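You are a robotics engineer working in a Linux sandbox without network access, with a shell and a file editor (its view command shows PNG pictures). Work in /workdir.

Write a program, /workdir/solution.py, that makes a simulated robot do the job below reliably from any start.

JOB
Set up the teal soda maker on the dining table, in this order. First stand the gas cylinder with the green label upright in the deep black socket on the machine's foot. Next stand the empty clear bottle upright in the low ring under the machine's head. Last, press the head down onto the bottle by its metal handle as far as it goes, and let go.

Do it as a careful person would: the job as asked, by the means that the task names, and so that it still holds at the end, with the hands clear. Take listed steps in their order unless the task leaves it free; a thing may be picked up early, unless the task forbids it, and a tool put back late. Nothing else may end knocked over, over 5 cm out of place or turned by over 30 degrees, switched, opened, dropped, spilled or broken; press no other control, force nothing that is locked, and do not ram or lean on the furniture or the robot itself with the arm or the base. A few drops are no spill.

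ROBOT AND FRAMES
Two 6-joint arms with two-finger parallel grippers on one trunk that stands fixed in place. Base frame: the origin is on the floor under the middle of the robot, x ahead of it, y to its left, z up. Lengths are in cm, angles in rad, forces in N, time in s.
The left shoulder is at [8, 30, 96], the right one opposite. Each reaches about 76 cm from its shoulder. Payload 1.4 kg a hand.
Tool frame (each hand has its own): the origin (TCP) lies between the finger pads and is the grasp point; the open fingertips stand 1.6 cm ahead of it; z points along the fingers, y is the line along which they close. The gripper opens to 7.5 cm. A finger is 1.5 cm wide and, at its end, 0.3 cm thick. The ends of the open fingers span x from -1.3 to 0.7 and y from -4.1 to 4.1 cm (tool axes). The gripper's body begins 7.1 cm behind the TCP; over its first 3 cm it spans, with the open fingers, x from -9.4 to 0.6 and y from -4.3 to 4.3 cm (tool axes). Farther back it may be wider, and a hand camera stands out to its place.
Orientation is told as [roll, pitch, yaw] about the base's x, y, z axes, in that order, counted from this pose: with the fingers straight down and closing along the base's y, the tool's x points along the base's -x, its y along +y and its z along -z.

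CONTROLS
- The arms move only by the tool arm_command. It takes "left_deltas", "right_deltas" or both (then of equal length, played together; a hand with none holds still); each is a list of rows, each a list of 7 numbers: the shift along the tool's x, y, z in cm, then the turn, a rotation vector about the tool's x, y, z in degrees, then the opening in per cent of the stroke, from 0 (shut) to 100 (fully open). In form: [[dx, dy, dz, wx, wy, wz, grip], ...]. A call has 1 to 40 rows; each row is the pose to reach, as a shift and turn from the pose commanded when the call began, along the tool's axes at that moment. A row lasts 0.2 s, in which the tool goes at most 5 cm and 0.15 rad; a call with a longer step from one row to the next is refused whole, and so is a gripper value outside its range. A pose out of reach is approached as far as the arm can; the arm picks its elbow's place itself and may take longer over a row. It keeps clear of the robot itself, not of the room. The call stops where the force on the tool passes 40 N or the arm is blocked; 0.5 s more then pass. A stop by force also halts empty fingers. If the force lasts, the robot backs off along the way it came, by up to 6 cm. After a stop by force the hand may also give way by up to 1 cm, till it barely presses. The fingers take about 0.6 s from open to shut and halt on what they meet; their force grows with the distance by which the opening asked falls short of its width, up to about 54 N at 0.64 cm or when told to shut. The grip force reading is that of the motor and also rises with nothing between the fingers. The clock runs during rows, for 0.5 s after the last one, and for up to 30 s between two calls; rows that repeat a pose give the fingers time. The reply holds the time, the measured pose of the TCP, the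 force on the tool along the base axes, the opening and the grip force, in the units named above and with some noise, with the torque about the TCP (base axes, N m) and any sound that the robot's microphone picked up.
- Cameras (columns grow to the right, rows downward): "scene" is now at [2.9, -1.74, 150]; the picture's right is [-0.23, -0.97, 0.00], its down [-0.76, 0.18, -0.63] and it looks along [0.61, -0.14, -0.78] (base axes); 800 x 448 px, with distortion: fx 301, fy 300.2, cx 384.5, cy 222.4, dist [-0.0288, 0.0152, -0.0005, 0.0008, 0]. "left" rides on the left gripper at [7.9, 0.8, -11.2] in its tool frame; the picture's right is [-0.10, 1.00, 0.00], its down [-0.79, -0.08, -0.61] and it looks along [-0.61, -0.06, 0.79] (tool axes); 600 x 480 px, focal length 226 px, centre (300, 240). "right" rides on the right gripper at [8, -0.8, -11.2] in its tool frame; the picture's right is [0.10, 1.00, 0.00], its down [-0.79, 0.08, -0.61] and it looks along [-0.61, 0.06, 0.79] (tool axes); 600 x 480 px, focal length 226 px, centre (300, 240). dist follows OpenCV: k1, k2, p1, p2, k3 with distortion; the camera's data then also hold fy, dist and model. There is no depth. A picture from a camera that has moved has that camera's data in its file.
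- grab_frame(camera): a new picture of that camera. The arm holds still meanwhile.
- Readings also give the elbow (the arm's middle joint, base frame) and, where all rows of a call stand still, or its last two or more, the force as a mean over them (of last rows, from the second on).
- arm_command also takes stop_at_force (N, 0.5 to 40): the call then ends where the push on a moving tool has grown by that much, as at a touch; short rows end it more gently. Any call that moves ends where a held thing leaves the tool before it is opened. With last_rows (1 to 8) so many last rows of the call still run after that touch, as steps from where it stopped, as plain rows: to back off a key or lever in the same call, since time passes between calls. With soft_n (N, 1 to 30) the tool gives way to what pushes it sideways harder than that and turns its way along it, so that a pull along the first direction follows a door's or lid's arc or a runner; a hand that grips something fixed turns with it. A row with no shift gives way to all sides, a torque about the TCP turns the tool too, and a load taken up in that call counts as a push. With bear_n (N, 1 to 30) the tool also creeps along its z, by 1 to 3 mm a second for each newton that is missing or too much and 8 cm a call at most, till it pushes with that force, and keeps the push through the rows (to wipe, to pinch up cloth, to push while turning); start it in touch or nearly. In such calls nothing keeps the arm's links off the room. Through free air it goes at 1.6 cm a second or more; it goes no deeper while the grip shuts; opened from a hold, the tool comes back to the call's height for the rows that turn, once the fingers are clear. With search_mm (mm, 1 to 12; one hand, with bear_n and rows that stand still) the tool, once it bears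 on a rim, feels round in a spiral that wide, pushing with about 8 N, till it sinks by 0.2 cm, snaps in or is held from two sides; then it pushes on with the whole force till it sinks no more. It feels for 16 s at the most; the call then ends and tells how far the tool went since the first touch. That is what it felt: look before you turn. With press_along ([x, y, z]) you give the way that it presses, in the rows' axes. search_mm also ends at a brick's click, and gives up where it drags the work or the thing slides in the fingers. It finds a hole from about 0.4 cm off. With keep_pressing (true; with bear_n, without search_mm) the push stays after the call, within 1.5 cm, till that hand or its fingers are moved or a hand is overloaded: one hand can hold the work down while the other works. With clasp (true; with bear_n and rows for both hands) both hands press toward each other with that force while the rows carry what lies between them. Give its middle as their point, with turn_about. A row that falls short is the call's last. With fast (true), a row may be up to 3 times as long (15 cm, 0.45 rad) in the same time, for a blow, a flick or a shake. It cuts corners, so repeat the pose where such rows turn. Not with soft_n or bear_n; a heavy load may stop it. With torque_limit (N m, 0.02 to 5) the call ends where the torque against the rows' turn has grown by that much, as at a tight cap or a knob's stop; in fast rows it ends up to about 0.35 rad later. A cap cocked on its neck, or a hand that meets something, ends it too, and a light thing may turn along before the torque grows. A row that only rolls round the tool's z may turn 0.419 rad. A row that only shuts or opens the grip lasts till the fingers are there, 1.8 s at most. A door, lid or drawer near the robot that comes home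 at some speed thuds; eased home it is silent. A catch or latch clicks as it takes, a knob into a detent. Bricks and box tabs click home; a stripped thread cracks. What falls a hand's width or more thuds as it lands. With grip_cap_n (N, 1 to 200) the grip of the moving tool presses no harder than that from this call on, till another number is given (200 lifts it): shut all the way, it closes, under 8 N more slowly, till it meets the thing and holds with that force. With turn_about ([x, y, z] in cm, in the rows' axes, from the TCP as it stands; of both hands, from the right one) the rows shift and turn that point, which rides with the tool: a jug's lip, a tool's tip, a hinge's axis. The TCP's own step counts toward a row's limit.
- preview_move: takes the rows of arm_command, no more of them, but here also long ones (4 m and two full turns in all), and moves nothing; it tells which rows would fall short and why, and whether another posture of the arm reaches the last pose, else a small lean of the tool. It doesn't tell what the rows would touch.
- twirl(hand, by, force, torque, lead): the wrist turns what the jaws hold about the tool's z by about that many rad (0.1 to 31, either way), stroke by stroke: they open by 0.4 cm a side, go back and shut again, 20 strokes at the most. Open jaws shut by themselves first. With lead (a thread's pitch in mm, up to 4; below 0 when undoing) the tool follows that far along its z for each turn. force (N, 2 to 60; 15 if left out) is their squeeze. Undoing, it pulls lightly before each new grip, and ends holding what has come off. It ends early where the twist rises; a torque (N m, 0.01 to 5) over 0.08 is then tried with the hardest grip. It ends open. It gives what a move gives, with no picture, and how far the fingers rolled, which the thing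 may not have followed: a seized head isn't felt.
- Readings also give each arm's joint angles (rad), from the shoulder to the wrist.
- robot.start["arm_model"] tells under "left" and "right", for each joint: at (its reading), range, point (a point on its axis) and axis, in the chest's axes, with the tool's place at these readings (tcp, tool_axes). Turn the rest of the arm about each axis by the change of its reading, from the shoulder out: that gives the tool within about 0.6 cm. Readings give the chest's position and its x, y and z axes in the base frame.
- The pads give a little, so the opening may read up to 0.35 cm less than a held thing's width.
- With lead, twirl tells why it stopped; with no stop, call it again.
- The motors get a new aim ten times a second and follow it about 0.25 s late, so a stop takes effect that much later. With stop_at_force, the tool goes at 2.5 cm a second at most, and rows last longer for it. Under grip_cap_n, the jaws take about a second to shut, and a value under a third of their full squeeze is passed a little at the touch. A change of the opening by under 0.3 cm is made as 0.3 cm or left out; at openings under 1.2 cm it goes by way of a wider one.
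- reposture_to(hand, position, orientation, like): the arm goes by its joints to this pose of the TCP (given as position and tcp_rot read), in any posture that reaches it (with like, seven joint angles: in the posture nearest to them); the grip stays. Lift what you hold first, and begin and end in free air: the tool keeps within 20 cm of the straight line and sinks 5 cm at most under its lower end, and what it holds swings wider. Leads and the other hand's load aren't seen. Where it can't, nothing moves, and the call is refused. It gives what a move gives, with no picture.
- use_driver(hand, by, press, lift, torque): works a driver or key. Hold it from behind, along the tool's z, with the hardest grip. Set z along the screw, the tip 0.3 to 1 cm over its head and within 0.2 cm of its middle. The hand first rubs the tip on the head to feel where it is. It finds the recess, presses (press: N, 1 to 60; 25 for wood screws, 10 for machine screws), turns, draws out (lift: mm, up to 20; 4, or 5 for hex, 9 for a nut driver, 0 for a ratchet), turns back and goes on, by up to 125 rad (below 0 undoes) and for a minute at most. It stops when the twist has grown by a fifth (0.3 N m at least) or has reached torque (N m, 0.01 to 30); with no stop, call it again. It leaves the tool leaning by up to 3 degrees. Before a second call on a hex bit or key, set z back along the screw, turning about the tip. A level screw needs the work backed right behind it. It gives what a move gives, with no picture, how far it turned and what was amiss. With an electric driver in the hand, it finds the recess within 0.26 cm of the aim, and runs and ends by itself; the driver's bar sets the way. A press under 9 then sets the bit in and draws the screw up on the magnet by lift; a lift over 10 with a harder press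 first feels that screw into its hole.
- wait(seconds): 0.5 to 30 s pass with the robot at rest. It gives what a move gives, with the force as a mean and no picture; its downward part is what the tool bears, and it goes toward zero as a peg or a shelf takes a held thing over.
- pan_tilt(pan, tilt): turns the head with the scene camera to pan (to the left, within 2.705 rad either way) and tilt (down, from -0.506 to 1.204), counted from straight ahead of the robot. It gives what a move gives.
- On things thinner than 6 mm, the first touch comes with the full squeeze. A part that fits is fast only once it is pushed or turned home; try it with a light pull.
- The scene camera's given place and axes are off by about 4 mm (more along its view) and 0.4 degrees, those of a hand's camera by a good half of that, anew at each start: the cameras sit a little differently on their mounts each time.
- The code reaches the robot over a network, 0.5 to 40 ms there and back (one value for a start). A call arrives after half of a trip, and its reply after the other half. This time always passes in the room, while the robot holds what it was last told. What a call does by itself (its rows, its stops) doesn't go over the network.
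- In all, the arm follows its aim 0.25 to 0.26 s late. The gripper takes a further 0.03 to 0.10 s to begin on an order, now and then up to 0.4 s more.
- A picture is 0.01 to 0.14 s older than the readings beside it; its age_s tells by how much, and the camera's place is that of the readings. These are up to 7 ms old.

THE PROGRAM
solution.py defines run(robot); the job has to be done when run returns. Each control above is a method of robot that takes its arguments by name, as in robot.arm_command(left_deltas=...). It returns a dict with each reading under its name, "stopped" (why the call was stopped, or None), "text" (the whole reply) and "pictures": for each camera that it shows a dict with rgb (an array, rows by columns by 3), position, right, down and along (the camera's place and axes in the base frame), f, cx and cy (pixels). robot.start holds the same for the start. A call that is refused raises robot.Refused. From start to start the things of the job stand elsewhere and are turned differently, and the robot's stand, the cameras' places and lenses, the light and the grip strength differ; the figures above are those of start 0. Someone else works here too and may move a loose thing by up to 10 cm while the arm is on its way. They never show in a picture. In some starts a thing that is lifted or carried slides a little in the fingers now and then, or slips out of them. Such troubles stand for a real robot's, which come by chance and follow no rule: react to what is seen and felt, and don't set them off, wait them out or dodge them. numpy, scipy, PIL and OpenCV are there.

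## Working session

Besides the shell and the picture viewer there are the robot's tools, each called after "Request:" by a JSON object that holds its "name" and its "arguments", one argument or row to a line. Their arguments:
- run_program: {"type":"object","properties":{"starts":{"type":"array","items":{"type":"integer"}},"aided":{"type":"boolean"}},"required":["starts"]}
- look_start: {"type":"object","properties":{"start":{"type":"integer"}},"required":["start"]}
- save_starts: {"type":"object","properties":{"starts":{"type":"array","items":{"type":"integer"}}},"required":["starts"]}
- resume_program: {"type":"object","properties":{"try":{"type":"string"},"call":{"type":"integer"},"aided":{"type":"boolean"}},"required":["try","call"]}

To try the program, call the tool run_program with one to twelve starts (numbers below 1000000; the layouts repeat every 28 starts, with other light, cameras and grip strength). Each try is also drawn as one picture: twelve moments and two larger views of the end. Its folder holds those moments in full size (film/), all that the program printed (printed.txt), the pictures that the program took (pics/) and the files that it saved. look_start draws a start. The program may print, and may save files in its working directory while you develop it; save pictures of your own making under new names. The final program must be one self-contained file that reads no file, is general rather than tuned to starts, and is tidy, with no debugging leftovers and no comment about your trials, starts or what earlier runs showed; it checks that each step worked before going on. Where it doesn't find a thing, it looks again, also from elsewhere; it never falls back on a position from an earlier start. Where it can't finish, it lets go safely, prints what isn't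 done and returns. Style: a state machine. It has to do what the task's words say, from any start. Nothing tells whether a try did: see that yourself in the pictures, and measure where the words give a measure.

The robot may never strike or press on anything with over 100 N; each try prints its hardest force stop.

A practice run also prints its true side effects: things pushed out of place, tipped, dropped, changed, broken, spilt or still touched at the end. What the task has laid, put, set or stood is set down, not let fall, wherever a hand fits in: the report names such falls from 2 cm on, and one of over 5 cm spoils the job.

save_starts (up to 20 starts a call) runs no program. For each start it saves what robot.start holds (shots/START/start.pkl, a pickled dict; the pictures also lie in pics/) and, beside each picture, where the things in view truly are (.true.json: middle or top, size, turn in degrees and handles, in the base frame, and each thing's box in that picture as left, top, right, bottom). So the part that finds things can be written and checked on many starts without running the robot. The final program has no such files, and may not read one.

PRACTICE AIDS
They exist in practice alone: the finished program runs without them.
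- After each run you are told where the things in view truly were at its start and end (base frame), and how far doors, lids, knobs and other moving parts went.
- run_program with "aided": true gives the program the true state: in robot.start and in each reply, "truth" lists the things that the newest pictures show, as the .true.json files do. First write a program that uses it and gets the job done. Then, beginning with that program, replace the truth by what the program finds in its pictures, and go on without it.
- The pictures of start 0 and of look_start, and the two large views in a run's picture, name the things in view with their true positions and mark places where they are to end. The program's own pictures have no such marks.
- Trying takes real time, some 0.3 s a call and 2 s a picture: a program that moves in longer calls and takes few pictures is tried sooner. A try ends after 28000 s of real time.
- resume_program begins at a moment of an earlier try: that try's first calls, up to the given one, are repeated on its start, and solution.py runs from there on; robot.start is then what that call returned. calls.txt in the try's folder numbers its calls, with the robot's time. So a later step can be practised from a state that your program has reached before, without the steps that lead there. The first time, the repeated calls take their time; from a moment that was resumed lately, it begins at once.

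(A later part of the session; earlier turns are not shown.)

```bash
cd /workdir/dev; cat p7_job.py
```

```text
# --------------------------------------------------------------------- the job

ON_RIM = np.array([0.6, 0.6, 0.6, 3 * DEG, 3 * DEG, 0])
RIGHTING_DRIFT = 0.045 / DEG
MOST_PUSH = 34.0
MOST_SETBACKS = 14
MOST_STEPS = 200


def rest_pose(side):
    """A pose out of the other arm's way, from which the hand's camera sees the work."""
    out = 1 if side == "left" else -1
    return np.r_[HUB[side] + [29, 6 * out, 9], -40 * DEG * out, 0, 50 * DEG]


class Job:
    """The state machine. Each state is a method that returns the next state."""

    def __init__(self, robot):
        self.robot, self.world = robot, World()
        self.world.take_readings(robot.start)
        self.machine = self.world.machine
        self.arms = {side: Arm(robot, self.world, side) for side in SIDES}
        self.arm = self.arms["left"]
        self.errand = self.spots = self.origin = self.safe_spot = None
        self.faint = {}
        self.heading = self.lean = 0.0
        self.setbacks = self.setbacks_in_hand = 0
        self.pressed_home = self.head_down = False

    def run(self):
        state = self.begin
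        for step in itertools.count():
            if step > MOST_STEPS or self.setbacks > MOST_SETBACKS:
                state = self.give_up
            try:
                state = state()
            except (Setback, self.robot.Refused, np.linalg.LinAlgError) as trouble:
                print(f"{state.__name__}: {trouble}")
                self.setbacks += 1
                state = None if state == self.give_up else self.recover
            if state is None:
                break
        undone = [f"the {v.name} is not in its place" for v in VESSELS if not self.world.seated(v)]
        undone += [] if self.head_down else ["the head is not down"]
        print(f"Not done: {'; '.join(undone)}." if undone else "Done.")

    # ---- states

    def begin(self):
        """Finds the things in the first pictures and learns how the arms lie to them."""
        world, pictures = self.world, self.robot.start["pictures"]
        self.find_all(world.view("scene", pictures["scene"]))
        for side in SIDES:
            if side in pictures:
                world.follow_all(world.view(side, pictures[side]),
                                 dict.fromkeys(VESSELS, 0.1 * NUDGE))
        return self.survey

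    def survey(self):
        """Finds all things, looking from several places if need be."""
        for view in self.viewpoints():
            if self.find_all(view):
                return self.choose
        missing = [t.name for t in (self.machine, *VESSELS) if not self.world.knows(t)]
        self.setbacks += 2
        raise Setback("not found: " + ", ".join(missing))

    def choose(self):
        """Picks the first step of the job that is still to do."""
        if self.world.held_by(self.arm.side):
            return self.lift
        for vessel in VESSELS:
            if not self.world.seated(vessel):
                self.errand = Planner(self.world, self.spots).next_errand(vessel)
                self.arm = self.arms[self.errand.side]
                return self.approach
        return self.reach_handle

    def approach(self):
        """Brings the open hand before the vessel, and looks whether it still stands there."""
        arm, vessel, world = self.arm, self.errand.vessel, self.world
        self.origin = world.stand_of(vessel)
        self.rest(self.arms[other_side(arm.side)])
        arm.stay(1, opening=vessel.loose)
        self.go(arm, self.lookout(arm, self.grip_pose()))
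        self.check_scene()
        if not self.still_there(SHOVE * [1, 1, 0, 0, 0, 0]):
            world.loosen((arm.side, "zero"), 0.4 * ARM_ERRORS["zero"])
            return self.survey
        self.go(arm, backed(self.grip_pose(), 8))
        return self.grasp

    def grasp(self):
        """Puts the fingers round the vessel, shuts them and checks what they hold."""
        arm, vessel, world = self.arm, self.errand.vessel, self.world
        clear = arm.pose
        for distance, within in ((4.5, 0.3), (0, 0.2), (0, 0.2)):
            if not self.still_there(NUDGE):
                arm.step(clear)
                return self.recover
            arm.settle(backed(self.grip_pose(arm.pose[3]), distance), within)
        if norm((world.tool(arm.side)[:3, 3] - world.stand_of(vessel))[:2]) > 1.45:
            raise Setback(f"the {arm.side} hand does not reach round the {vessel.name}")
        arm.squeeze = vessel.squeeze
        arm.stay(4, opening=vessel.grasp_width)
        arm.stay(3, opening=0.0)
        if abs(world.opening[arm.side] - vessel.grasp_width) > 0.6:
            raise Setback(f"the fingers did not close on the {vessel.name}")
        self.setbacks_in_hand = 0
        if world.parent[vessel] == "table":
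            self.safe_spot = world.stand_of(vessel)
        world.attach(vessel, arm.side)
        arm.stay(8, bearing=0.9 * vessel.weight)
        return self.lift

    def lift(self):
        """Raises the vessel to the height at which it travels, and looks how it is held."""
        arm = self.arm
        goal, = self.carrying_room().carried(self.upright_pose()[None])
        arm.step(shifted(goal, (arm.pose[2] - goal[2]) / 2 * UP), 0.7,
                 bearing=self.errand.vessel.weight)
        arm.settle(goal, 0.4)
        self.check_hold()
        return self.carry

    def carry(self):
        """Carries the vessel over its target, in stages with a look after each."""
        arm, vessel = self.arm, self.errand.vessel
        for _ in range(12):
            self.check_scene()
            self.choose_drop()
            goal, room = self.holding_pose(self.target, self.heading), self.carrying_room()
            corners = room.route(self.upright_pose(), goal, self.world.rng, arm.bearing)
            if corners is None:
                raise Setback(f"no way was found to carry the {vessel.name}")
            poses = np.r_[corners[:1], along(corners, 0.8)]
            to_go, poses = norm(poses[:, :2] - goal[:2]), room.carried(poses)
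            last_stage = to_go[0] < 19
            end = len(poses) if last_stage else min(40, np.argmax(to_go < 17.5) + 1)
            size = 3 if last_stage and self.errand.spot is None else 10
            arm.settle(poses[0], 0.5)
            for piece in np.array_split(poses[1:end], (end - 2) // size + 1):
                arm.play(piece[::-1][::size // 10 + 1][::-1])
            self.check_hold()
            if last_stage:
                return self.set_down
        raise Setback(f"the {vessel.name} did not get to its place")

    def set_down(self):
        """Lowers the vessel until it stands, and checks that it is all the way down."""
        arm, vessel, world = self.arm, self.errand.vessel, self.world
        into_holder = self.errand.spot is None
        for attempt in range(6):
            aside = 0.4 * (attempt > 1) * compass(2.4 * attempt)
            for _ in range(2 * into_holder):
                arm.settle(self.way_down(aside)[0], 0.15, world.in_hand(vessel)[:3, 3])
                self.check_scene()
                self.check_hold(other_side(arm.side))
            way, base = self.way_down(aside), world.in_hand(vessel)[:3, 3]
            arm.settle(way[0], 0.15 if into_holder else 0.5, base)
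            trim = arm.trim
            for pose in along(way, 0.8)[:-1]:
                arm.step(pose)
                if arm.miss(pose, base) > 1.2:
                    break
            else:
                arm.step(way[-1], learn=False)
            arm.stay(8, bearing=-1.0)
            self.check_hold()
            arm.trim = trim
            if not into_holder or world.off_seat(vessel)[2, 3] < 1.2:
                return self.let_go
            arm.stay(8, bearing=vessel.weight)
            arm.play(along([arm.pose, way[0]], 0.5))
            self.check_hold()
        raise Setback(f"the {vessel.name} does not go into its place")

    def let_go(self):
        """Leaves the vessel standing on its target."""
        arm, world = self.arm, self.world
        arm.step(to_pose(world.tool(arm.side)), bearing=0.0, learn=False)
        world.put(self.errand.vessel, frame(self.target), NUDGE)
        arm.release(self.errand.vessel.opening_at(self.lean))
        if self.errand.spot is None:
            return self.check_seat
        self.rest(arm)
        return self.survey

    def check_seat(self):
        """Looks from near by how the vessel stands in its holder."""
        arm, vessel = self.arm, self.errand.vessel
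        self.go(arm, self.lookout(arm, backed(arm.pose, -8)))
        if not any([self.look(camera, {vessel: NUDGE}, ON_RIM)[vessel].good
                    for camera in (arm.side, "scene")]):
            self.world.forget(vessel)
        return self.survey

    def reach_handle(self):
        """Brings shut fingers just over the handle."""
        _, side, pose = min((self.press_pose(side) for side in SIDES), key=lambda way: way[0])
        if pose is None:
            raise Setback("no hand reaches the handle")
        arm = self.arm = self.arms[side]
        self.rest(self.arms[other_side(side)])
        arm.squeeze = 200
        arm.stay(1, opening=0.0)
        before = self.handle_top
        self.go(arm, shifted(pose, 2.5 * UP))
        self.check_scene()
        self.look(side)
        if norm(self.handle_top - before) > 1.0:
            return self.choose
        arm.settle(shifted(pose, self.handle_top - before + 1.2 * UP), 0.25)
        return self.press

    def press(self):
        """Pushes the handle down with a growing force until it stays where it is."""
        arm, stroke = self.arm, self.machine.STROKE
        above, top = arm.pose, self.handle_top[2] + FINGER_UNDERSIDE
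        force = moving_force = deepest = 0.0
        stopped = self.pressed_home = False
        for _ in range(60):
            depth = top - self.world.tool(arm.side)[2, 3]
            self.machine.slide = float(np.clip(depth, 0, stroke))
            if depth > deepest + 0.4 and not self.pressed_home:
                deepest, moving_force = depth, force
            else:
                force += 2.0
            self.pressed_home |= depth > stroke - 0.8
            if stopped or force > MOST_PUSH or (self.pressed_home and force > moving_force + 8):
                break
            goal = np.r_[above[:2], top - min(depth + 1.5, stroke + 1), above[3:]]
            try:
                arm.step(goal, 0.25, bearing=-force, learn=False)
            except Setback:
                stopped = True
        arm.stay(8, bearing=0.0)
        arm.travel([arm.pose, np.r_[above[:2], top - depth + 3, above[3:]]], 1.0)
        return self.check_head

    def check_head(self):
        """Looks whether the head stayed down and both vessels still stand in their places."""
        arm, world = self.arm, self.world
        self.go(arm, self.lookout(arm, shifted(backed(arm.pose, 8), -12 * UP)))
        self.look(arm.side, dict.fromkeys(VESSELS, 0.5 * NUDGE))
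        world.find_slide(self.grab("scene"))
        if not self.pressed_home or self.machine.slide < self.machine.STROKE - 2:
            self.setbacks += 3
            raise Setback("the head is not all the way down")
        self.head_down = True
        return None

    def recover(self):
        """Gets back to a known state. A grip that keeps giving trouble is given up."""
        arm, world = self.arm, self.world
        if world.held_by(arm.side):
            self.setbacks_in_hand += 1
            if self.setbacks_in_hand > 1 or self.setbacks > MOST_SETBACKS - 2:
                self.errand = self.errand._replace(spot=self.safe_spot)
            self.check_hold()
            return self.survey
        fetching = self.errand and not all(map(world.seated, VESSELS))
        arm.stay(4, bearing=0.0, opening=self.errand.vessel.loose if fetching else None)
        self.find_all(self.grab("scene"))
        if world.knows(self.machine):
            self.rest(arm)
        return self.survey

    def give_up(self):
        """Sets down what a hand still holds and takes the hands away."""
        arm, world = self.arm, self.world
        vessel = world.held_by(arm.side)
        if vessel:
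            arm.step(shifted(arm.pose, -CARRY_HEIGHT * UP), 0.3, learn=False)
            arm.stay(20, bearing=-1.0)
            arm.step(to_pose(world.tool(arm.side)), bearing=0.0, learn=False)
            standing = frame(world.stand_of(vessel))
            world.forget(vessel)
            arm.release(vessel.loose)
            world.put(vessel, standing, NUDGE)
        if world.knows(self.machine):
            self.rest(arm)
        return None

    # ---- looking

    def grab(self, camera):
        self.world.take_readings(self.robot.wait(seconds=0.5))
        return self.world.view(camera, self.robot.grab_frame(camera=camera)["pictures"][camera])

    def look(self, camera, doubts=None, mishap=None):
        """Takes a picture and fits the machine and the given vessels to it."""
        return self.world.follow_all(self.grab(camera), doubts or {}, mishap)

    def find_all(self, view):
        """Confirms the things in one picture and searches it for the missing ones. A thing
        that only a hand's camera could find is not missed in the head's pictures."""
        world, overview = self.world, view.camera == "scene"
        for thing in (self.machine, *VESSELS):
            if world.parent.get(thing) in SIDES:
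                world.follow(view, thing, 0.1 * SLIDE, SLIDE)
                self.faint[thing] = False
            elif world.knows(thing) and not world.seated(thing):
                fit = world.follow(view, thing, 0.3 * NUDGE, SHOVE if overview else None)
                if overview and not fit.good and fit.count >= 80 and not self.faint[thing]:
                    world.forget(thing)
            if not world.knows(thing):
                self.faint[thing] = not overview
                if not world.search(view, thing) and thing is self.machine:
                    return False
        if self.spots is None:
            self.spots = bare_spots(world, view)
        return all(world.knows(vessel) for vessel in VESSELS)

    def check_scene(self):
        if not self.find_all(self.grab("scene")):
            raise Setback("something is no longer where it was")

    def viewpoints(self):
        """Pictures from more and more places."""
        world = self.world
        for turn, tilt in ((0, 0.9), (0.5, 1.0), (-0.5, 1.0), (0, 0.7)):
            x, y = world.frame_of(self.machine)[:2, 3] if world.knows(self.machine) else (1, 0)
            self.robot.pan_tilt(pan=math.atan2(y, x) + turn, tilt=tilt)
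            yield self.grab("scene")
        for arm in self.arms.values():
            if world.knows(self.machine) and not world.held_by(arm.side):
                yield self.grab(arm.side)
                self.rest(arm)
                yield self.grab(arm.side)

    def still_there(self, doubt):
        """Looks with the hand's camera whether the errand's vessel stands where it did."""
        world, vessel = self.world, self.errand.vessel

        def unmoved():
            return norm(world.stand_of(vessel) - self.origin) < 3

        if unmoved() and not self.look(self.arm.side, {vessel: doubt})[vessel].good:
            world.forget(vessel)
        return world.knows(vessel) and unmoved()

    def check_hold(self, camera=None):
        """Looks how the vessel sits in the fingers."""
        self.look(camera or self.arm.side, {self.errand.vessel: 0.1 * SLIDE}, SLIDE)

    # ---- poses and ways

    @property
    def target(self):
        """Where the errand's vessel is to stand."""
        if self.errand.spot is None:
            return apply(self.world.frame_of(self.machine), self.errand.vessel.holder.floor)
        return self.world.ground_under(self.errand.spot)

    @property
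    def handle_top(self):
        """Where the handle's top is while the head is up."""
        return apply(self.world.frame_of(self.machine), self.machine.HANDLE_TOP)

    def grip_pose(self, heading=None):
        """The pose in which the errand's hand takes its vessel."""
        world, (side, vessel, dip, short, _) = self.world, self.errand
        room = Room(world, side, world.standing(but=vessel), vessel.loose, other_arm=False)
        (risk,), (pose,) = room.best_grips(vessel, world.stand_of(vessel)[None], dip, 0.0, short)
        if not np.isfinite(risk):
            raise Setback(f"the {side} hand cannot take the {vessel.name} this way")
        return pose if heading is None else np.r_[pose[:3], heading, pose[4:]]

    def holding_pose(self, base, heading):
        """The pose that holds the vessel upright with its base at a point."""
        hand = inverse(self.world.in_hand(self.errand.vessel))
        return to_pose(frame(base, rot((heading - to_pose(hand)[3]) * UP)) @ hand)

    def upright_pose(self):
        """The pose that holds the vessel upright where its base is now meant to be."""
        held = from_pose(self.arm.pose) @ self.world.in_hand(self.errand.vessel)
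        return self.holding_pose(held[:3, 3], self.arm.pose[3])

    def carrying_room(self):
        world, (side, vessel, *_) = self.world, self.errand
        return Room(world, side, world.standing(), world.opening[side],
                    (vessel, world.in_hand(vessel)))

    def choose_drop(self):
        """Chooses the heading and the lean with which the held vessel is set down."""
        world, (side, vessel, *_, spot), target = self.world, self.errand, self.target
        swings = np.arange(-100, 101, 2.5) * DEG
        ahead = math.atan2(*(target - HUB[side])[1::-1])
        poses = np.array([self.holding_pose(target, ahead + swing) for swing in swings])
        ways = []
        for lean in vessel.holder.leans if spot is None else [0.0]:
            room = Room(world, side, world.standing(), vessel.opening_at(lean))
            risk = room.grip_risk(room.leaned(poses, target, lean), vessel.weight) + swings ** 2
            ways.append((risk.min() + LEAN_COST * lean, ahead + swings[risk.argmin()], lean))
        risk, self.heading, self.lean = min(ways)
        if not np.isfinite(risk):
            raise Setback(f"the {vessel.name} cannot be set down from this grip")

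    def way_down(self, aside):
        """Corner poses that lower the vessel onto its target, base first, and then right it."""
        vessel, room = self.errand.vessel, self.carrying_room()
        height, lean = ((vessel.holder.entry, vessel.holder.leans[-1])
                        if self.errand.spot is None else (CARRY_HEIGHT, 0.0))
        leans = np.array([lean, lean, self.lean])
        heights = np.array([height, vessel.radius * lean + 0.3, vessel.radius * self.lean])
        inward = RIGHTING_DRIFT * (leans - lean)[:, None] * room.to_machine[1, :3]
        bases = self.target + aside + inward + heights[:, None] * UP
        poses = np.array([self.holding_pose(base, self.heading) for base in bases])
        return room.leaned(poses, bases, leans)

    def lookout(self, arm, grip):
        """A pose from which the hand's camera sees what the grip pose would hold."""
        ways = np.array(list(itertools.product((19, 16, 13, 10), (0, 6, 12),
                                               np.arange(-60, 61, 15) * DEG,
                                               np.array([25, 35, 50]) * DEG)))
        back, rise, turn, dip = ways.T
        poses = backed(np.c_[grip[:3] + rise[:, None] * UP, grip[3] + turn, 0 * dip, dip],
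                       back[:, None])
        risk = (Room(self.world, arm.side, self.world.standing()).risk(poses) - back / 8
                + rise / 20 + turn ** 2 + 3 * (dip - 35 * DEG - rise / 40) ** 2)
        if not np.isfinite(risk.min()):
            raise Setback(f"the {arm.side} hand has no room to look from")
        return poses[risk.argmin()]

    def press_pose(self, side):
        """The risk, the side and the best pose of shut fingers that lie on the handle."""
        world = self.world
        machine = world.frame_of(self.machine)
        ways = np.array(list(itertools.product((-2, 0, 2), np.arange(-170, -5, 5) * DEG,
                                               np.array([-15, -8, 0, 10]) * DEG)))
        place, turn, dip = ways.T
        points = self.machine.HANDLE_TOP + place[:, None] * [1, 0, 0] + FINGER_UNDERSIDE * UP
        poses = np.c_[apply(machine, points + 0.8 * compass(turn)),
                      turn + math.atan2(machine[1, 0], machine[0, 0]), 0 * dip, dip]
        risk, slide = 3 * np.cos(turn) ** 2 + 20 * dip ** 2 + 0.05 * place ** 2, self.machine.slide
        for self.machine.slide in (self.machine.STROKE, self.machine.STROKE / 2, slide):
            room = Room(world, side, world.standing(), 0.0, other_arm=False, handle=False)
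            risk += room.risk(shifted(poses, (2.5 - 1.2 * self.machine.slide) * UP)) / 3
        best = shifted(poses[risk.argmin()], -slide * UP)
        return risk.min(), side, best if np.isfinite(risk.min()) else None

    def go(self, arm, goal):
        world = self.world
        room = Room(world, arm.side, world.standing(), world.opening[arm.side])
        corners = room.route(arm.pose, goal, world.rng)
        if corners is None:
            raise Setback(f"no way was found for the {arm.side} hand")
        arm.travel(corners)

    def rest(self, arm):
        if pose_gap(arm.pose, rest_pose(arm.side)) > 5:
            self.go(arm, rest_pose(arm.side))


def run(robot):
    Job(robot).run()
```

```bash
cd /workdir/dev; cat p1_geometry.py p2_shapes.py
```

```text
"""Sets up the soda maker: gas cylinder into its socket, bottle into its ring, head down.

The outlines of the machine, the cylinder and the bottle are fitted to the pictures. One
Kalman filter holds their poses together with the errors of the arms and cameras. A state
machine (Job) chooses the next step from what is seen and checks each step afterwards.
Lengths are in cm, angles in rad, forces in N.
"""
import collections
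import itertools
import math

import cv2
import numpy as np
from scipy.spatial.transform import Rotation

DEG = math.pi / 180
UP = np.array([0.0, 0.0, 1.0])
SIDES = ("left", "right")


class Setback(Exception):
    """A step did not work as planned."""


# ------------------------------------------------------------------ geometry

FINGERS_DOWN = np.diag([-1.0, 1.0, -1.0])
FINGERS_AHEAD = np.array([[0.0, 0.0, 1.0], [0.0, 1.0, 0.0], [-1.0, 0.0, 0.0]])


def norm(v):
    return np.linalg.norm(v, axis=-1)


def unit(v):
    return v / (norm(v)[..., None] + 1e-12)


def dot(a, b):
    return (a * b).sum(-1)


def wrap(angle):
    return (angle + math.pi) % (2 * math.pi) - math.pi


def compass(heading):
    """Level unit vector(s) along a heading."""
    return np.stack([np.cos(heading), np.sin(heading), np.zeros_like(heading)], -1)


def rot(vector):
    return cv2.Rodrigues(np.array(vector, float))[0]


def frame(origin=(0, 0, 0), axes=np.eye(3)):
    T = np.eye(4)
    T[:3, :3], T[:3, 3] = axes, origin
    return T


def inverse(T):
    return frame(-T[:3, :3].T @ T[:3, 3], T[:3, :3].T)


def apply(T, points):
    return np.asarray(points) @ T[:3, :3].T + T[:3, 3]


def from_twist(twist):
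    """Frame of a shift and a rotation vector."""
    return frame(twist[:3], rot(twist[3:]))


def to_twist(T):
    return np.r_[T[:3, 3], Rotation.from_matrix(T[:3, :3]).as_rotvec()]


def pose_axes(poses):
    """Tool axes of hand poses. A pose is (x, y, z, heading, roll, dip of the fingers)."""
    return Rotation.from_euler("ZXY", poses[..., 3:]).as_matrix() @ FINGERS_AHEAD


def from_pose(pose):
    return frame(pose[:3], pose_axes(pose))


def pose_angles(axes):
    return Rotation.from_matrix(axes @ FINGERS_AHEAD.T).as_euler("ZXY")


def to_pose(T):
    return np.r_[T[:3, 3], pose_angles(T[:3, :3])]


def shifted(pose, shift):
    return np.concatenate([pose[..., :3] + shift, pose[..., 3:]], -1)


def backed(pose, distance):
    """The pose drawn back level, against its heading."""
    return shifted(pose, -distance * compass(pose[..., 3]))


def pose_gap(a, b):
    """Distance between poses, with turns counted as travel of the wrist."""
    return norm((a - b) * [1, 1, 1, 20, 20, 20])


def line(a, b, step):
    """Poses from just after a up to b."""
    return a + np.linspace(0, 1, int(pose_gap(a, b) / step) + 2)[1:, None] * (b - a)


def plan_distance(points, low, high, radius):
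    """Distance from a box with rounded corners, as seen from above (below 0: inside)."""
    dx, dy = (np.maximum(low[i] - points[..., i], points[..., i] - high[i]) + radius
              for i in (0, 1))
    return corner_distance(dx, dy) - radius


def box_distance(points, low, high, radius):
    return corner_distance(plan_distance(points, low, high, radius),
                           np.maximum(low[2] - points[..., 2], points[..., 2] - high[2]))


def corner_distance(a, b):
    return np.where((a > 0) & (b > 0), np.sqrt(a * a + b * b), np.maximum(a, b))


# ---------------------------------------------------------------- kinematics

HUB = {"left": np.array([6.0, 30.0, 96.0]), "right": np.array([6.0, -30.0, 96.0])}
SHOULDER_OUT, UPPER_ARM, WRIST_LINK = 2.0, 26.4, 7.4
FOREARM, STRAIGHT_ELBOW = math.hypot(24.5, 6.0), math.atan2(6.0, 24.5)
WRIST_TO_TCP = np.array([4.4, 0.0, 16.63])
JOINT_LOW = np.array([-2.58, -1.535, 0.035, -1.535, -1.535, -2.059])
JOINT_HIGH = np.array([2.58, 2.059, 3.054, 1.535, 1.535, 2.059])
JOINT_STIFFNESS = np.array([8000.0, 8000.0, 8000.0, 900.0, 900.0, 900.0])


def arm_points(side, q):
    """Shoulder, elbow and the two wrist joints, for one set of joint angles or many."""
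    out = compass(q[..., 0])
    points = [HUB[side] + SHOULDER_OUT * out]
    for length, lean in ((UPPER_ARM, q[..., 1]),
                         (FOREARM, q[..., 1] + q[..., 2] - STRAIGHT_ELBOW),
                         (WRIST_LINK, q[..., 1] + q[..., 2] + q[..., 3])):
        points.append(points[-1] + length * (np.sin(lean)[..., None] * out
                                             + np.cos(lean)[..., None] * UP))
    return np.stack(points, -2)


def forward(side, q):
    axes = (rot([0, 0, q[0]]) @ rot([0, q[1] + q[2] + q[3] - math.pi / 2, 0])
            @ rot([0, 0, q[4]]) @ rot([q[5], 0, 0]) @ FINGERS_AHEAD)
    return frame(arm_points(side, q)[3] + axes @ WRIST_TO_TCP, axes)


def joints_for(side, position, axes):
    """Joint angles for tool poses, and the reach left over (below 0: out of reach)."""
    wrist = position - axes @ WRIST_TO_TCP - HUB[side]
    yaw = np.arctan2(wrist[..., 1], wrist[..., 0])
    out, across = compass(yaw), compass(yaw + math.pi / 2)
    pitch = np.arctan2(-axes[..., 2, 2], dot(out, axes[..., 2]))
    swing = np.arcsin(np.clip(dot(across, axes[..., 2]), -1, 1))
    roll = np.arctan2(dot(across, axes[..., 0]), dot(across, axes[..., 1]))
    r = dot(wrist, out) - SHOULDER_OUT - WRIST_LINK * np.cos(pitch)
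    z = wrist[..., 2] + WRIST_LINK * np.sin(pitch)
    span = np.hypot(r, z)
    bend = np.arccos(np.clip((span ** 2 - UPPER_ARM ** 2 - FOREARM ** 2)
                             / (2 * UPPER_ARM * FOREARM), -1, 1))
    shoulder = np.arctan2(r, z) - np.arctan2(FOREARM * np.sin(bend),
                                             UPPER_ARM + FOREARM * np.cos(bend))
    elbow = bend + STRAIGHT_ELBOW
    q = np.stack([yaw, shoulder, elbow, pitch + math.pi / 2 - shoulder - elbow, swing, roll], -1)
    return q, UPPER_ARM + FOREARM - span


def jacobian(side, q, position, axes):
    """For each joint, the TCP's shift and the tool's turn that one radian of it makes."""
    points = arm_points(side, q)
    across = compass(q[..., 0] + math.pi / 2)
    swing = np.cross(unit(points[..., 3, :] - points[..., 2, :]), across)
    hinges = np.stack([0 * across + UP, across, across, across, swing, axes[..., 2]], -2)
    levers = position[..., None, :] - points[..., [0, 0, 1, 2, 3, 3], :]
    return np.concatenate([np.cross(hinges, levers), hinges], -1)


def jacobian_at(side, q):
    T = forward(side, q)
    return jacobian(side, q, T[:3, 3], T[:3, :3])


def sag(motions):
    """How far each joint gives under one newton of weight at the TCP, from the Jacobian."""
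    return -motions[..., 2] / JOINT_STIFFNESS


def read_tool(reply, side):
    axes = Rotation.from_euler("xyz", reply[side + "_tcp_rot"]).as_matrix() @ FINGERS_DOWN
    return frame(reply[side + "_position"], axes)


# -------------------------------------------------------------------- shapes

TEAL_EDGE, BLACK_EDGE, LABEL_EDGE, LABEL_RIM, METAL_EDGE, CLEAR_EDGE = range(6)
EDGE_WORTH = np.array([1, 1, 1, 2, 0.25, 1])
FULL_OPENING = 7.5
FINGER_UNDERSIDE = 0.4


def hand_balls(opening):
    """Balls (x, y, z, radius) that fill the hand and its camera, in the tool frame."""
    finger = [(0, 0.1, 1.3, 0.3), (-0.3, 0.35, -0.3, 0.55), (-0.2, 0.8, -2.4, 0.85),
              (-0.3, 1.2, -4.6, 1.1), (-0.3, 1.2, -6.3, 1.1), (-2.6, 0.3, -2.2, 0.7),
              (-4.0, 0.8, -5.2, 1.3)]
    balls = [(x, s * (opening / 2 + y), z, r) for s in (-1, 1) for x, y, z, r in finger]
    balls += [(x, y, -8.6, 1.5) for x in (-0.8, -4.4, -8.0) for y in (-2.9, 0.0, 2.9)]
    balls += [(-4.4, 0, -12.0, 3.3), (-8.3, 0, -10.5, 2.2), (8.3, 0, -11.8, 2.6),
              (3.5, 0, -13.5, 1.4)]
    return np.array(balls)


def arm_balls(side, q, position, axes, opening):
    """Centres and radii of balls that fill an arm and its hand, for many poses at once."""
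    shoulder, elbow, pitch, wrist = np.moveaxis(arm_points(side, q), -2, 0)
    across = compass(q[..., 0] + math.pi / 2)
    forearm = unit(pitch - elbow)
    knuckle = elbow + 5.8 * np.cross(forearm, across) + 1.4 * forearm
    motor = wrist + 6.5 * np.cross(unit(wrist - pitch), across)
    links = [(wrist, 3.8), (motor, 3.9), (pitch, 4.2), (elbow, 5.5), (knuckle, 5.0)]
    links += [(knuckle + k * (pitch - knuckle), 3.4) for k in (0.25, 0.45, 0.63, 0.8)]
    links += [(shoulder + k * (elbow - shoulder), 3.8) for k in (0.4, 0.58, 0.76)]
    hand = hand_balls(opening)
    centres = np.concatenate([position[..., None, :] + hand[:, :3] @ np.swapaxes(axes, -1, -2),
                              np.stack([c for c, _ in links], -2)], -2)
    return centres, np.r_[hand[:, 3], [r for _, r in links]]


def hand_hulls(opening):
    """Corners of the convex parts that a hand's camera sees of its own hand."""
    finger = [(0.7, 0, 1.7), (-0.6, 0, 1.7), (0.7, 0.4, 1.7), (0.9, 2.6, -4.5), (0.9, 2.6, -7.1),
              (0.9, 0, -7.1), (-5.5, 0, -4.2), (-5.5, 2.3, -7.1)]
    hulls = [[(x, s * (opening / 2 + y), z) for x, y, z in finger] for s in (-1, 1)]
    hulls.append(list(itertools.product((1.7, -9.4), (-4.3, 4.3), (-7.1, -13.0))))
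    return [np.array(h, float) for h in hulls]


def crease_outline(eye, points, tangents, face_a, face_b):
    """Outward normals of creases as seen from the eye, and which creases are an outline."""
    normals = unit(np.cross(tangents, points - eye))
    normals *= np.sign(dot(normals, face_a + face_b))[:, None]
    return normals, dot(face_a, points - eye) * dot(face_b, points - eye) < 0


class Holder:
    """A round socket on the machine's foot.

    A vessel comes in `entry` above its floor. It leans outward by the last of the `leans`, so
    that its top passes the nozzle, and is let go at the least of them that leaves the hand room.
    """

    def __init__(self, x, inner, outer, depth, entry, leans):
        self.floor = np.array([x, 0.0, 2.2])
        self.inner, self.outer, self.depth = inner, outer, depth
        self.entry, self.leans = entry, np.array(leans) * DEG


SOCKET = Holder(-8.2, inner=3.4, outer=3.9, depth=2.3, entry=3.2, leans=[0])
RING = Holder(7.5, inner=4.5, outer=5.0, depth=0.75, entry=2.3, leans=[0, 3, 5, 7])


class Machine:
    """The soda maker. Its x runs from the socket to the ring, its y out of the open front."""

    name, edge = "machine", TEAL_EDGE
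    FOOT = ((-13.52, -6.5, 0.45), (13.5, 6.58, 2.2), 0.8)
    FIXED = [FOOT, ((-2.9, -6.05, 1.0), (1.98, -0.05, 47.5), 0.82),
             ((-12.74, -6.06, 1.0), (12.37, -4.54, 26.38), 0.7)]
    HEAD = [((-11.42, 0.25, 40.9), (11.0, 3.27, 44.68), 0.6),
            ((-10.85, -2.9, 40.9), (10.0, 1.2, 44.68), 0.5)]
    FITTINGS = [((-5.3, 3.0, 42.1), (4.3, 7.7, 43.5), 1.0),
                ((7.2, -0.3, 28.7), (7.8, 0.3, 41.0), 0.3),
                ((-10.0, -2.0, 40.0), (9.5, 2.5, 45.5), 2.0)]
    HANDLE_TOP = np.array([-0.5, 7.0, 43.5])
    NOZZLE_TIP, NOZZLE_RADIUS = np.array([7.5, 0.0, 28.95]), 0.28
    STROKE = 13.0

    def __init__(self):
        self.slide = 0.0

    def teal_boxes(self):
        return ([(np.array(a), np.array(b), r) for a, b, r in self.FIXED]
                + [(a - self.slide * UP, b - self.slide * UP, r) for a, b, r in self.HEAD])

    def boxes(self):
        """All solid parts, the handle first."""
        boxes = [(a - self.slide * UP, b - self.slide * UP, r) for a, b, r in self.FITTINGS]
        boxes += [(h.floor - [h.outer, h.outer, 0], h.floor + [h.outer, h.outer, h.depth], h.outer)
                  for h in (SOCKET, RING)]
        return boxes + self.teal_boxes()

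    def distance(self, points):
        return np.min([box_distance(points, *box) for box in self.boxes()], 0)

    def first_hit(self, eye, points):
        """Where sight lines first meet the machine (1 is at the point), and if it is teal there."""
        d = points - eye + 1e-9
        nearest = np.full(len(points), np.inf)
        for low, high, radius in self.teal_boxes():
            t0, t1 = (low + 0.3 * radius - eye) / d, (high - 0.3 * radius - eye) / d
            enter, leave = np.minimum(t0, t1).max(1), np.maximum(t0, t1).min(1)
            nearest = np.where((enter < leave) & (enter > 0), np.minimum(nearest, enter), nearest)
        teal = np.isfinite(nearest)
        for holder in (SOCKET, RING):
            t = (holder.floor[2] + np.linspace(0, holder.depth, 14) - eye[2]) / d[:, 2:]
            r = norm((eye - holder.floor)[:2] + t[..., None] * d[:, None, :2])
            t = np.where((r > holder.inner) & (r < holder.outer) & (t > 0), t, np.inf).min(1)
            teal &= nearest < t
            nearest = np.minimum(nearest, t)
        return nearest, teal

    def hides(self, eye, points):
        return self.first_hit(eye, points)[0] < 0.99

    def outline(self, eye, focal):
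        """Points, outward normals and kinds of the edges that the eye sees."""
        parts = self.body_outline(eye, focal), self.nozzle_outline(eye, focal)
        return [np.concatenate(arrays) for arrays in zip(*parts)]

    def nozzle_outline(self, eye, focal):
        tip = self.NOZZLE_TIP - self.slide * UP
        across = unit(np.cross(tip - eye, UP))
        heights = np.arange(0.5, 9, 0.8)
        normals = np.repeat([across, -across, unit(np.cross(tip - eye, across))],
                            [len(heights), len(heights), 4], 0)
        points = tip + np.r_[heights, heights, [0.1] * 4][:, None] * UP
        points += self.NOZZLE_RADIUS * normals
        seen = ~self.hides(eye, points) & (focal * self.NOZZLE_RADIUS > 2.2 * norm(points - eye))
        return points[seen], normals[seen], np.full(seen.sum(), CLEAR_EDGE)

    def body_outline(self, eye, focal):
        rows, e = [], np.eye(3)
        for low, high, radius in self.teal_boxes():
            middle, half = (low + high) / 2, (high - low) / 2 - radius
            for i, sa, sb in itertools.product(range(3), (-1, 1), (-1, 1)):
                a, b = sa * e[i - 1], sb * e[i - 2]
                rows += [(*(middle + half * (a + b + k * e[i])), *e[i], *a, *b, radius, TEAL_EDGE)
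                         for k in np.linspace(-1, 1, int(half[i] * 2.6) + 3)[1:-1]]
        for holder, sa, sb in itertools.product((SOCKET, RING), (-1, 1), (-1, 1)):
            centre = holder.floor + (sb > 0) * holder.depth * UP
            radius = holder.outer if sa > 0 else holder.inner
            rows += [(*(centre + radius * d), -d[1], d[0], 0, *(sa * d), *(sb * UP), 0, BLACK_EDGE)
                     for d in compass(np.arange(32) * math.pi / 16)]
        rows = np.array(rows)
        normals, seen = crease_outline(eye, *np.split(rows[:, :12], 4, 1))
        normals, rows = normals[seen], rows[seen]
        points, kinds = rows[:, :3] + normals * rows[:, 12:13], rows[:, 13].astype(int)
        beyond, on_teal = self.first_hit(
            eye, points + normals * (3 * norm(points - eye) / focal)[:, None])
        within, in_teal = self.first_hit(eye, points - 0.1 * normals)
        seen = np.where(kinds == TEAL_EDGE, np.isinf(beyond),
                        on_teal & (beyond > 0.95) & np.isfinite(within) & ~in_teal)
        return points[seen], normals[seen], kinds[seen]


class Vessel:
    """A thing that is round about its z axis, with its origin in the middle of its base."""

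    def __init__(self, name, profile, edge, holder, grasp_height, loose, squeeze, weight,
                 label=None):
        self.name, self.edge, self.holder, self.label = name, edge, holder, label
        self.heights, self.radii = np.array(profile, float).T
        self.height, self.radius = self.heights[-1], self.radii.max()
        self.grasp_height, self.loose = grasp_height, loose
        self.squeeze, self.weight = squeeze, weight
        self.grasp_width = 2 * self.radius_at(grasp_height)

    def radius_at(self, z):
        return np.interp(z, self.heights, self.radii, left=0, right=0)

    def opening_at(self, lean):
        """How far the fingers open to let it go. It is let go leaning only where room is short."""
        return self.grasp_width + 1.0 if lean else self.loose

    def balls(self):
        z = np.linspace(self.radius, self.height - self.radii[-1], 9)
        return z[:, None] * UP, np.minimum(self.radius_at(z), self.height - z)

    def distance(self, points):
        z = np.clip(points[..., 2], 0, self.height)
        side, end = norm(points[..., :2]) - self.radius_at(z), np.abs(points[..., 2] - z)
        return np.where(end > 0, np.hypot(np.maximum(side, 0), end), side)

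    def crossed(self, eye, points, limit=np.inf):
        """Whether sight lines pass through the thing before `limit` times the point's distance."""
        d = unit(points - eye)
        t = (d @ (self.height / 2 * UP - eye))[:, None] + np.linspace(-13, 13, 80)
        p = eye + t[..., None] * d[:, None]
        inside = norm(p[..., :2]) < self.radius_at(p[..., 2])
        return (inside & (t > 0) & (t < limit * norm(points - eye)[:, None])).any(1)

    def hides(self, eye, points):
        return self.crossed(eye, points, 1.0) & (self.edge != CLEAR_EDGE)

    def outline(self, eye, focal):
        """Points, outward normals and kinds of the edges that the eye sees."""
        slopes = np.diff(self.radii) / np.diff(self.heights)
        z = np.tile(np.arange(0.25, self.height, 0.4), 2)
        r, slope = self.radius_at(z), slopes[np.searchsorted(self.heights, z) - 1]
        cos = (r - slope * (z - eye[2])) / norm(eye[:2])
        out = compass(math.atan2(eye[1], eye[0])
                      + np.repeat([-1, 1], len(z) // 2) * np.arccos(np.clip(cos, -1, 1)))
        real = np.abs(cos) < 1
        points = [(r[:, None] * out + z[:, None] * UP)[real]]
        normals = [unit(out - slope[:, None] * UP)[real]]
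        for i in (0, 1, len(self.heights) - 1):
            out = compass(np.arange(0, 2 * math.pi, 0.4 / self.radii[i]))
            faces = [0 * out - UP] + [unit(out - s * UP) for s in slopes] + [0 * out + UP]
            rim = self.radii[i] * out + self.heights[i] * UP
            n, real = crease_outline(eye, rim, np.cross(UP, out), faces[i], faces[i + 1])
            points.append(rim[real])
            normals.append(n[real])
        points, normals = np.concatenate(points), np.concatenate(normals)
        outer = ~self.crossed(eye, points + 0.05 * normals)
        points, normals = points[outer], normals[outer]
        kinds = np.full(len(points), self.edge)
        if self.label:
            kinds[(points[:, 2] > self.label[0]) & (points[:, 2] < self.label[1])] = LABEL_EDGE
            out = compass(np.arange(0, 2 * math.pi, 0.12))
            for height, way in zip(self.label, (-1, 1)):
                rim = self.radius * out + height * UP
                facing = dot(out, unit(eye - rim)) > 0.3
                n = unit(np.cross(np.cross(UP, out), rim - eye))[facing]
                points = np.r_[points, rim[facing]]
                normals = np.r_[normals, n * np.sign(n[:, 2:] * way)]
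                kinds = np.r_[kinds, np.full(len(n), LABEL_RIM)]
        return points, normals, kinds


CYLINDER = Vessel("gas cylinder", [(0, 2.8), (0.3, 3.0), (18.5, 3.0), (20.4, 2.6), (21.8, 1.85),
                                   (22.6, 0.9), (25.0, 0.9)],
                  METAL_EDGE, SOCKET, grasp_height=16.0, loose=7.5, squeeze=200, weight=9.3,
                  label=(4.0, 16.0))
BOTTLE = Vessel("bottle", [(0, 3.5), (0.7, 3.88), (16.8, 3.88), (22.3, 1.81), (25.0, 1.81)],
                CLEAR_EDGE, RING, grasp_height=23.2, loose=6.0, squeeze=35, weight=1.3)
VESSELS = (CYLINDER, BOTTLE)
```

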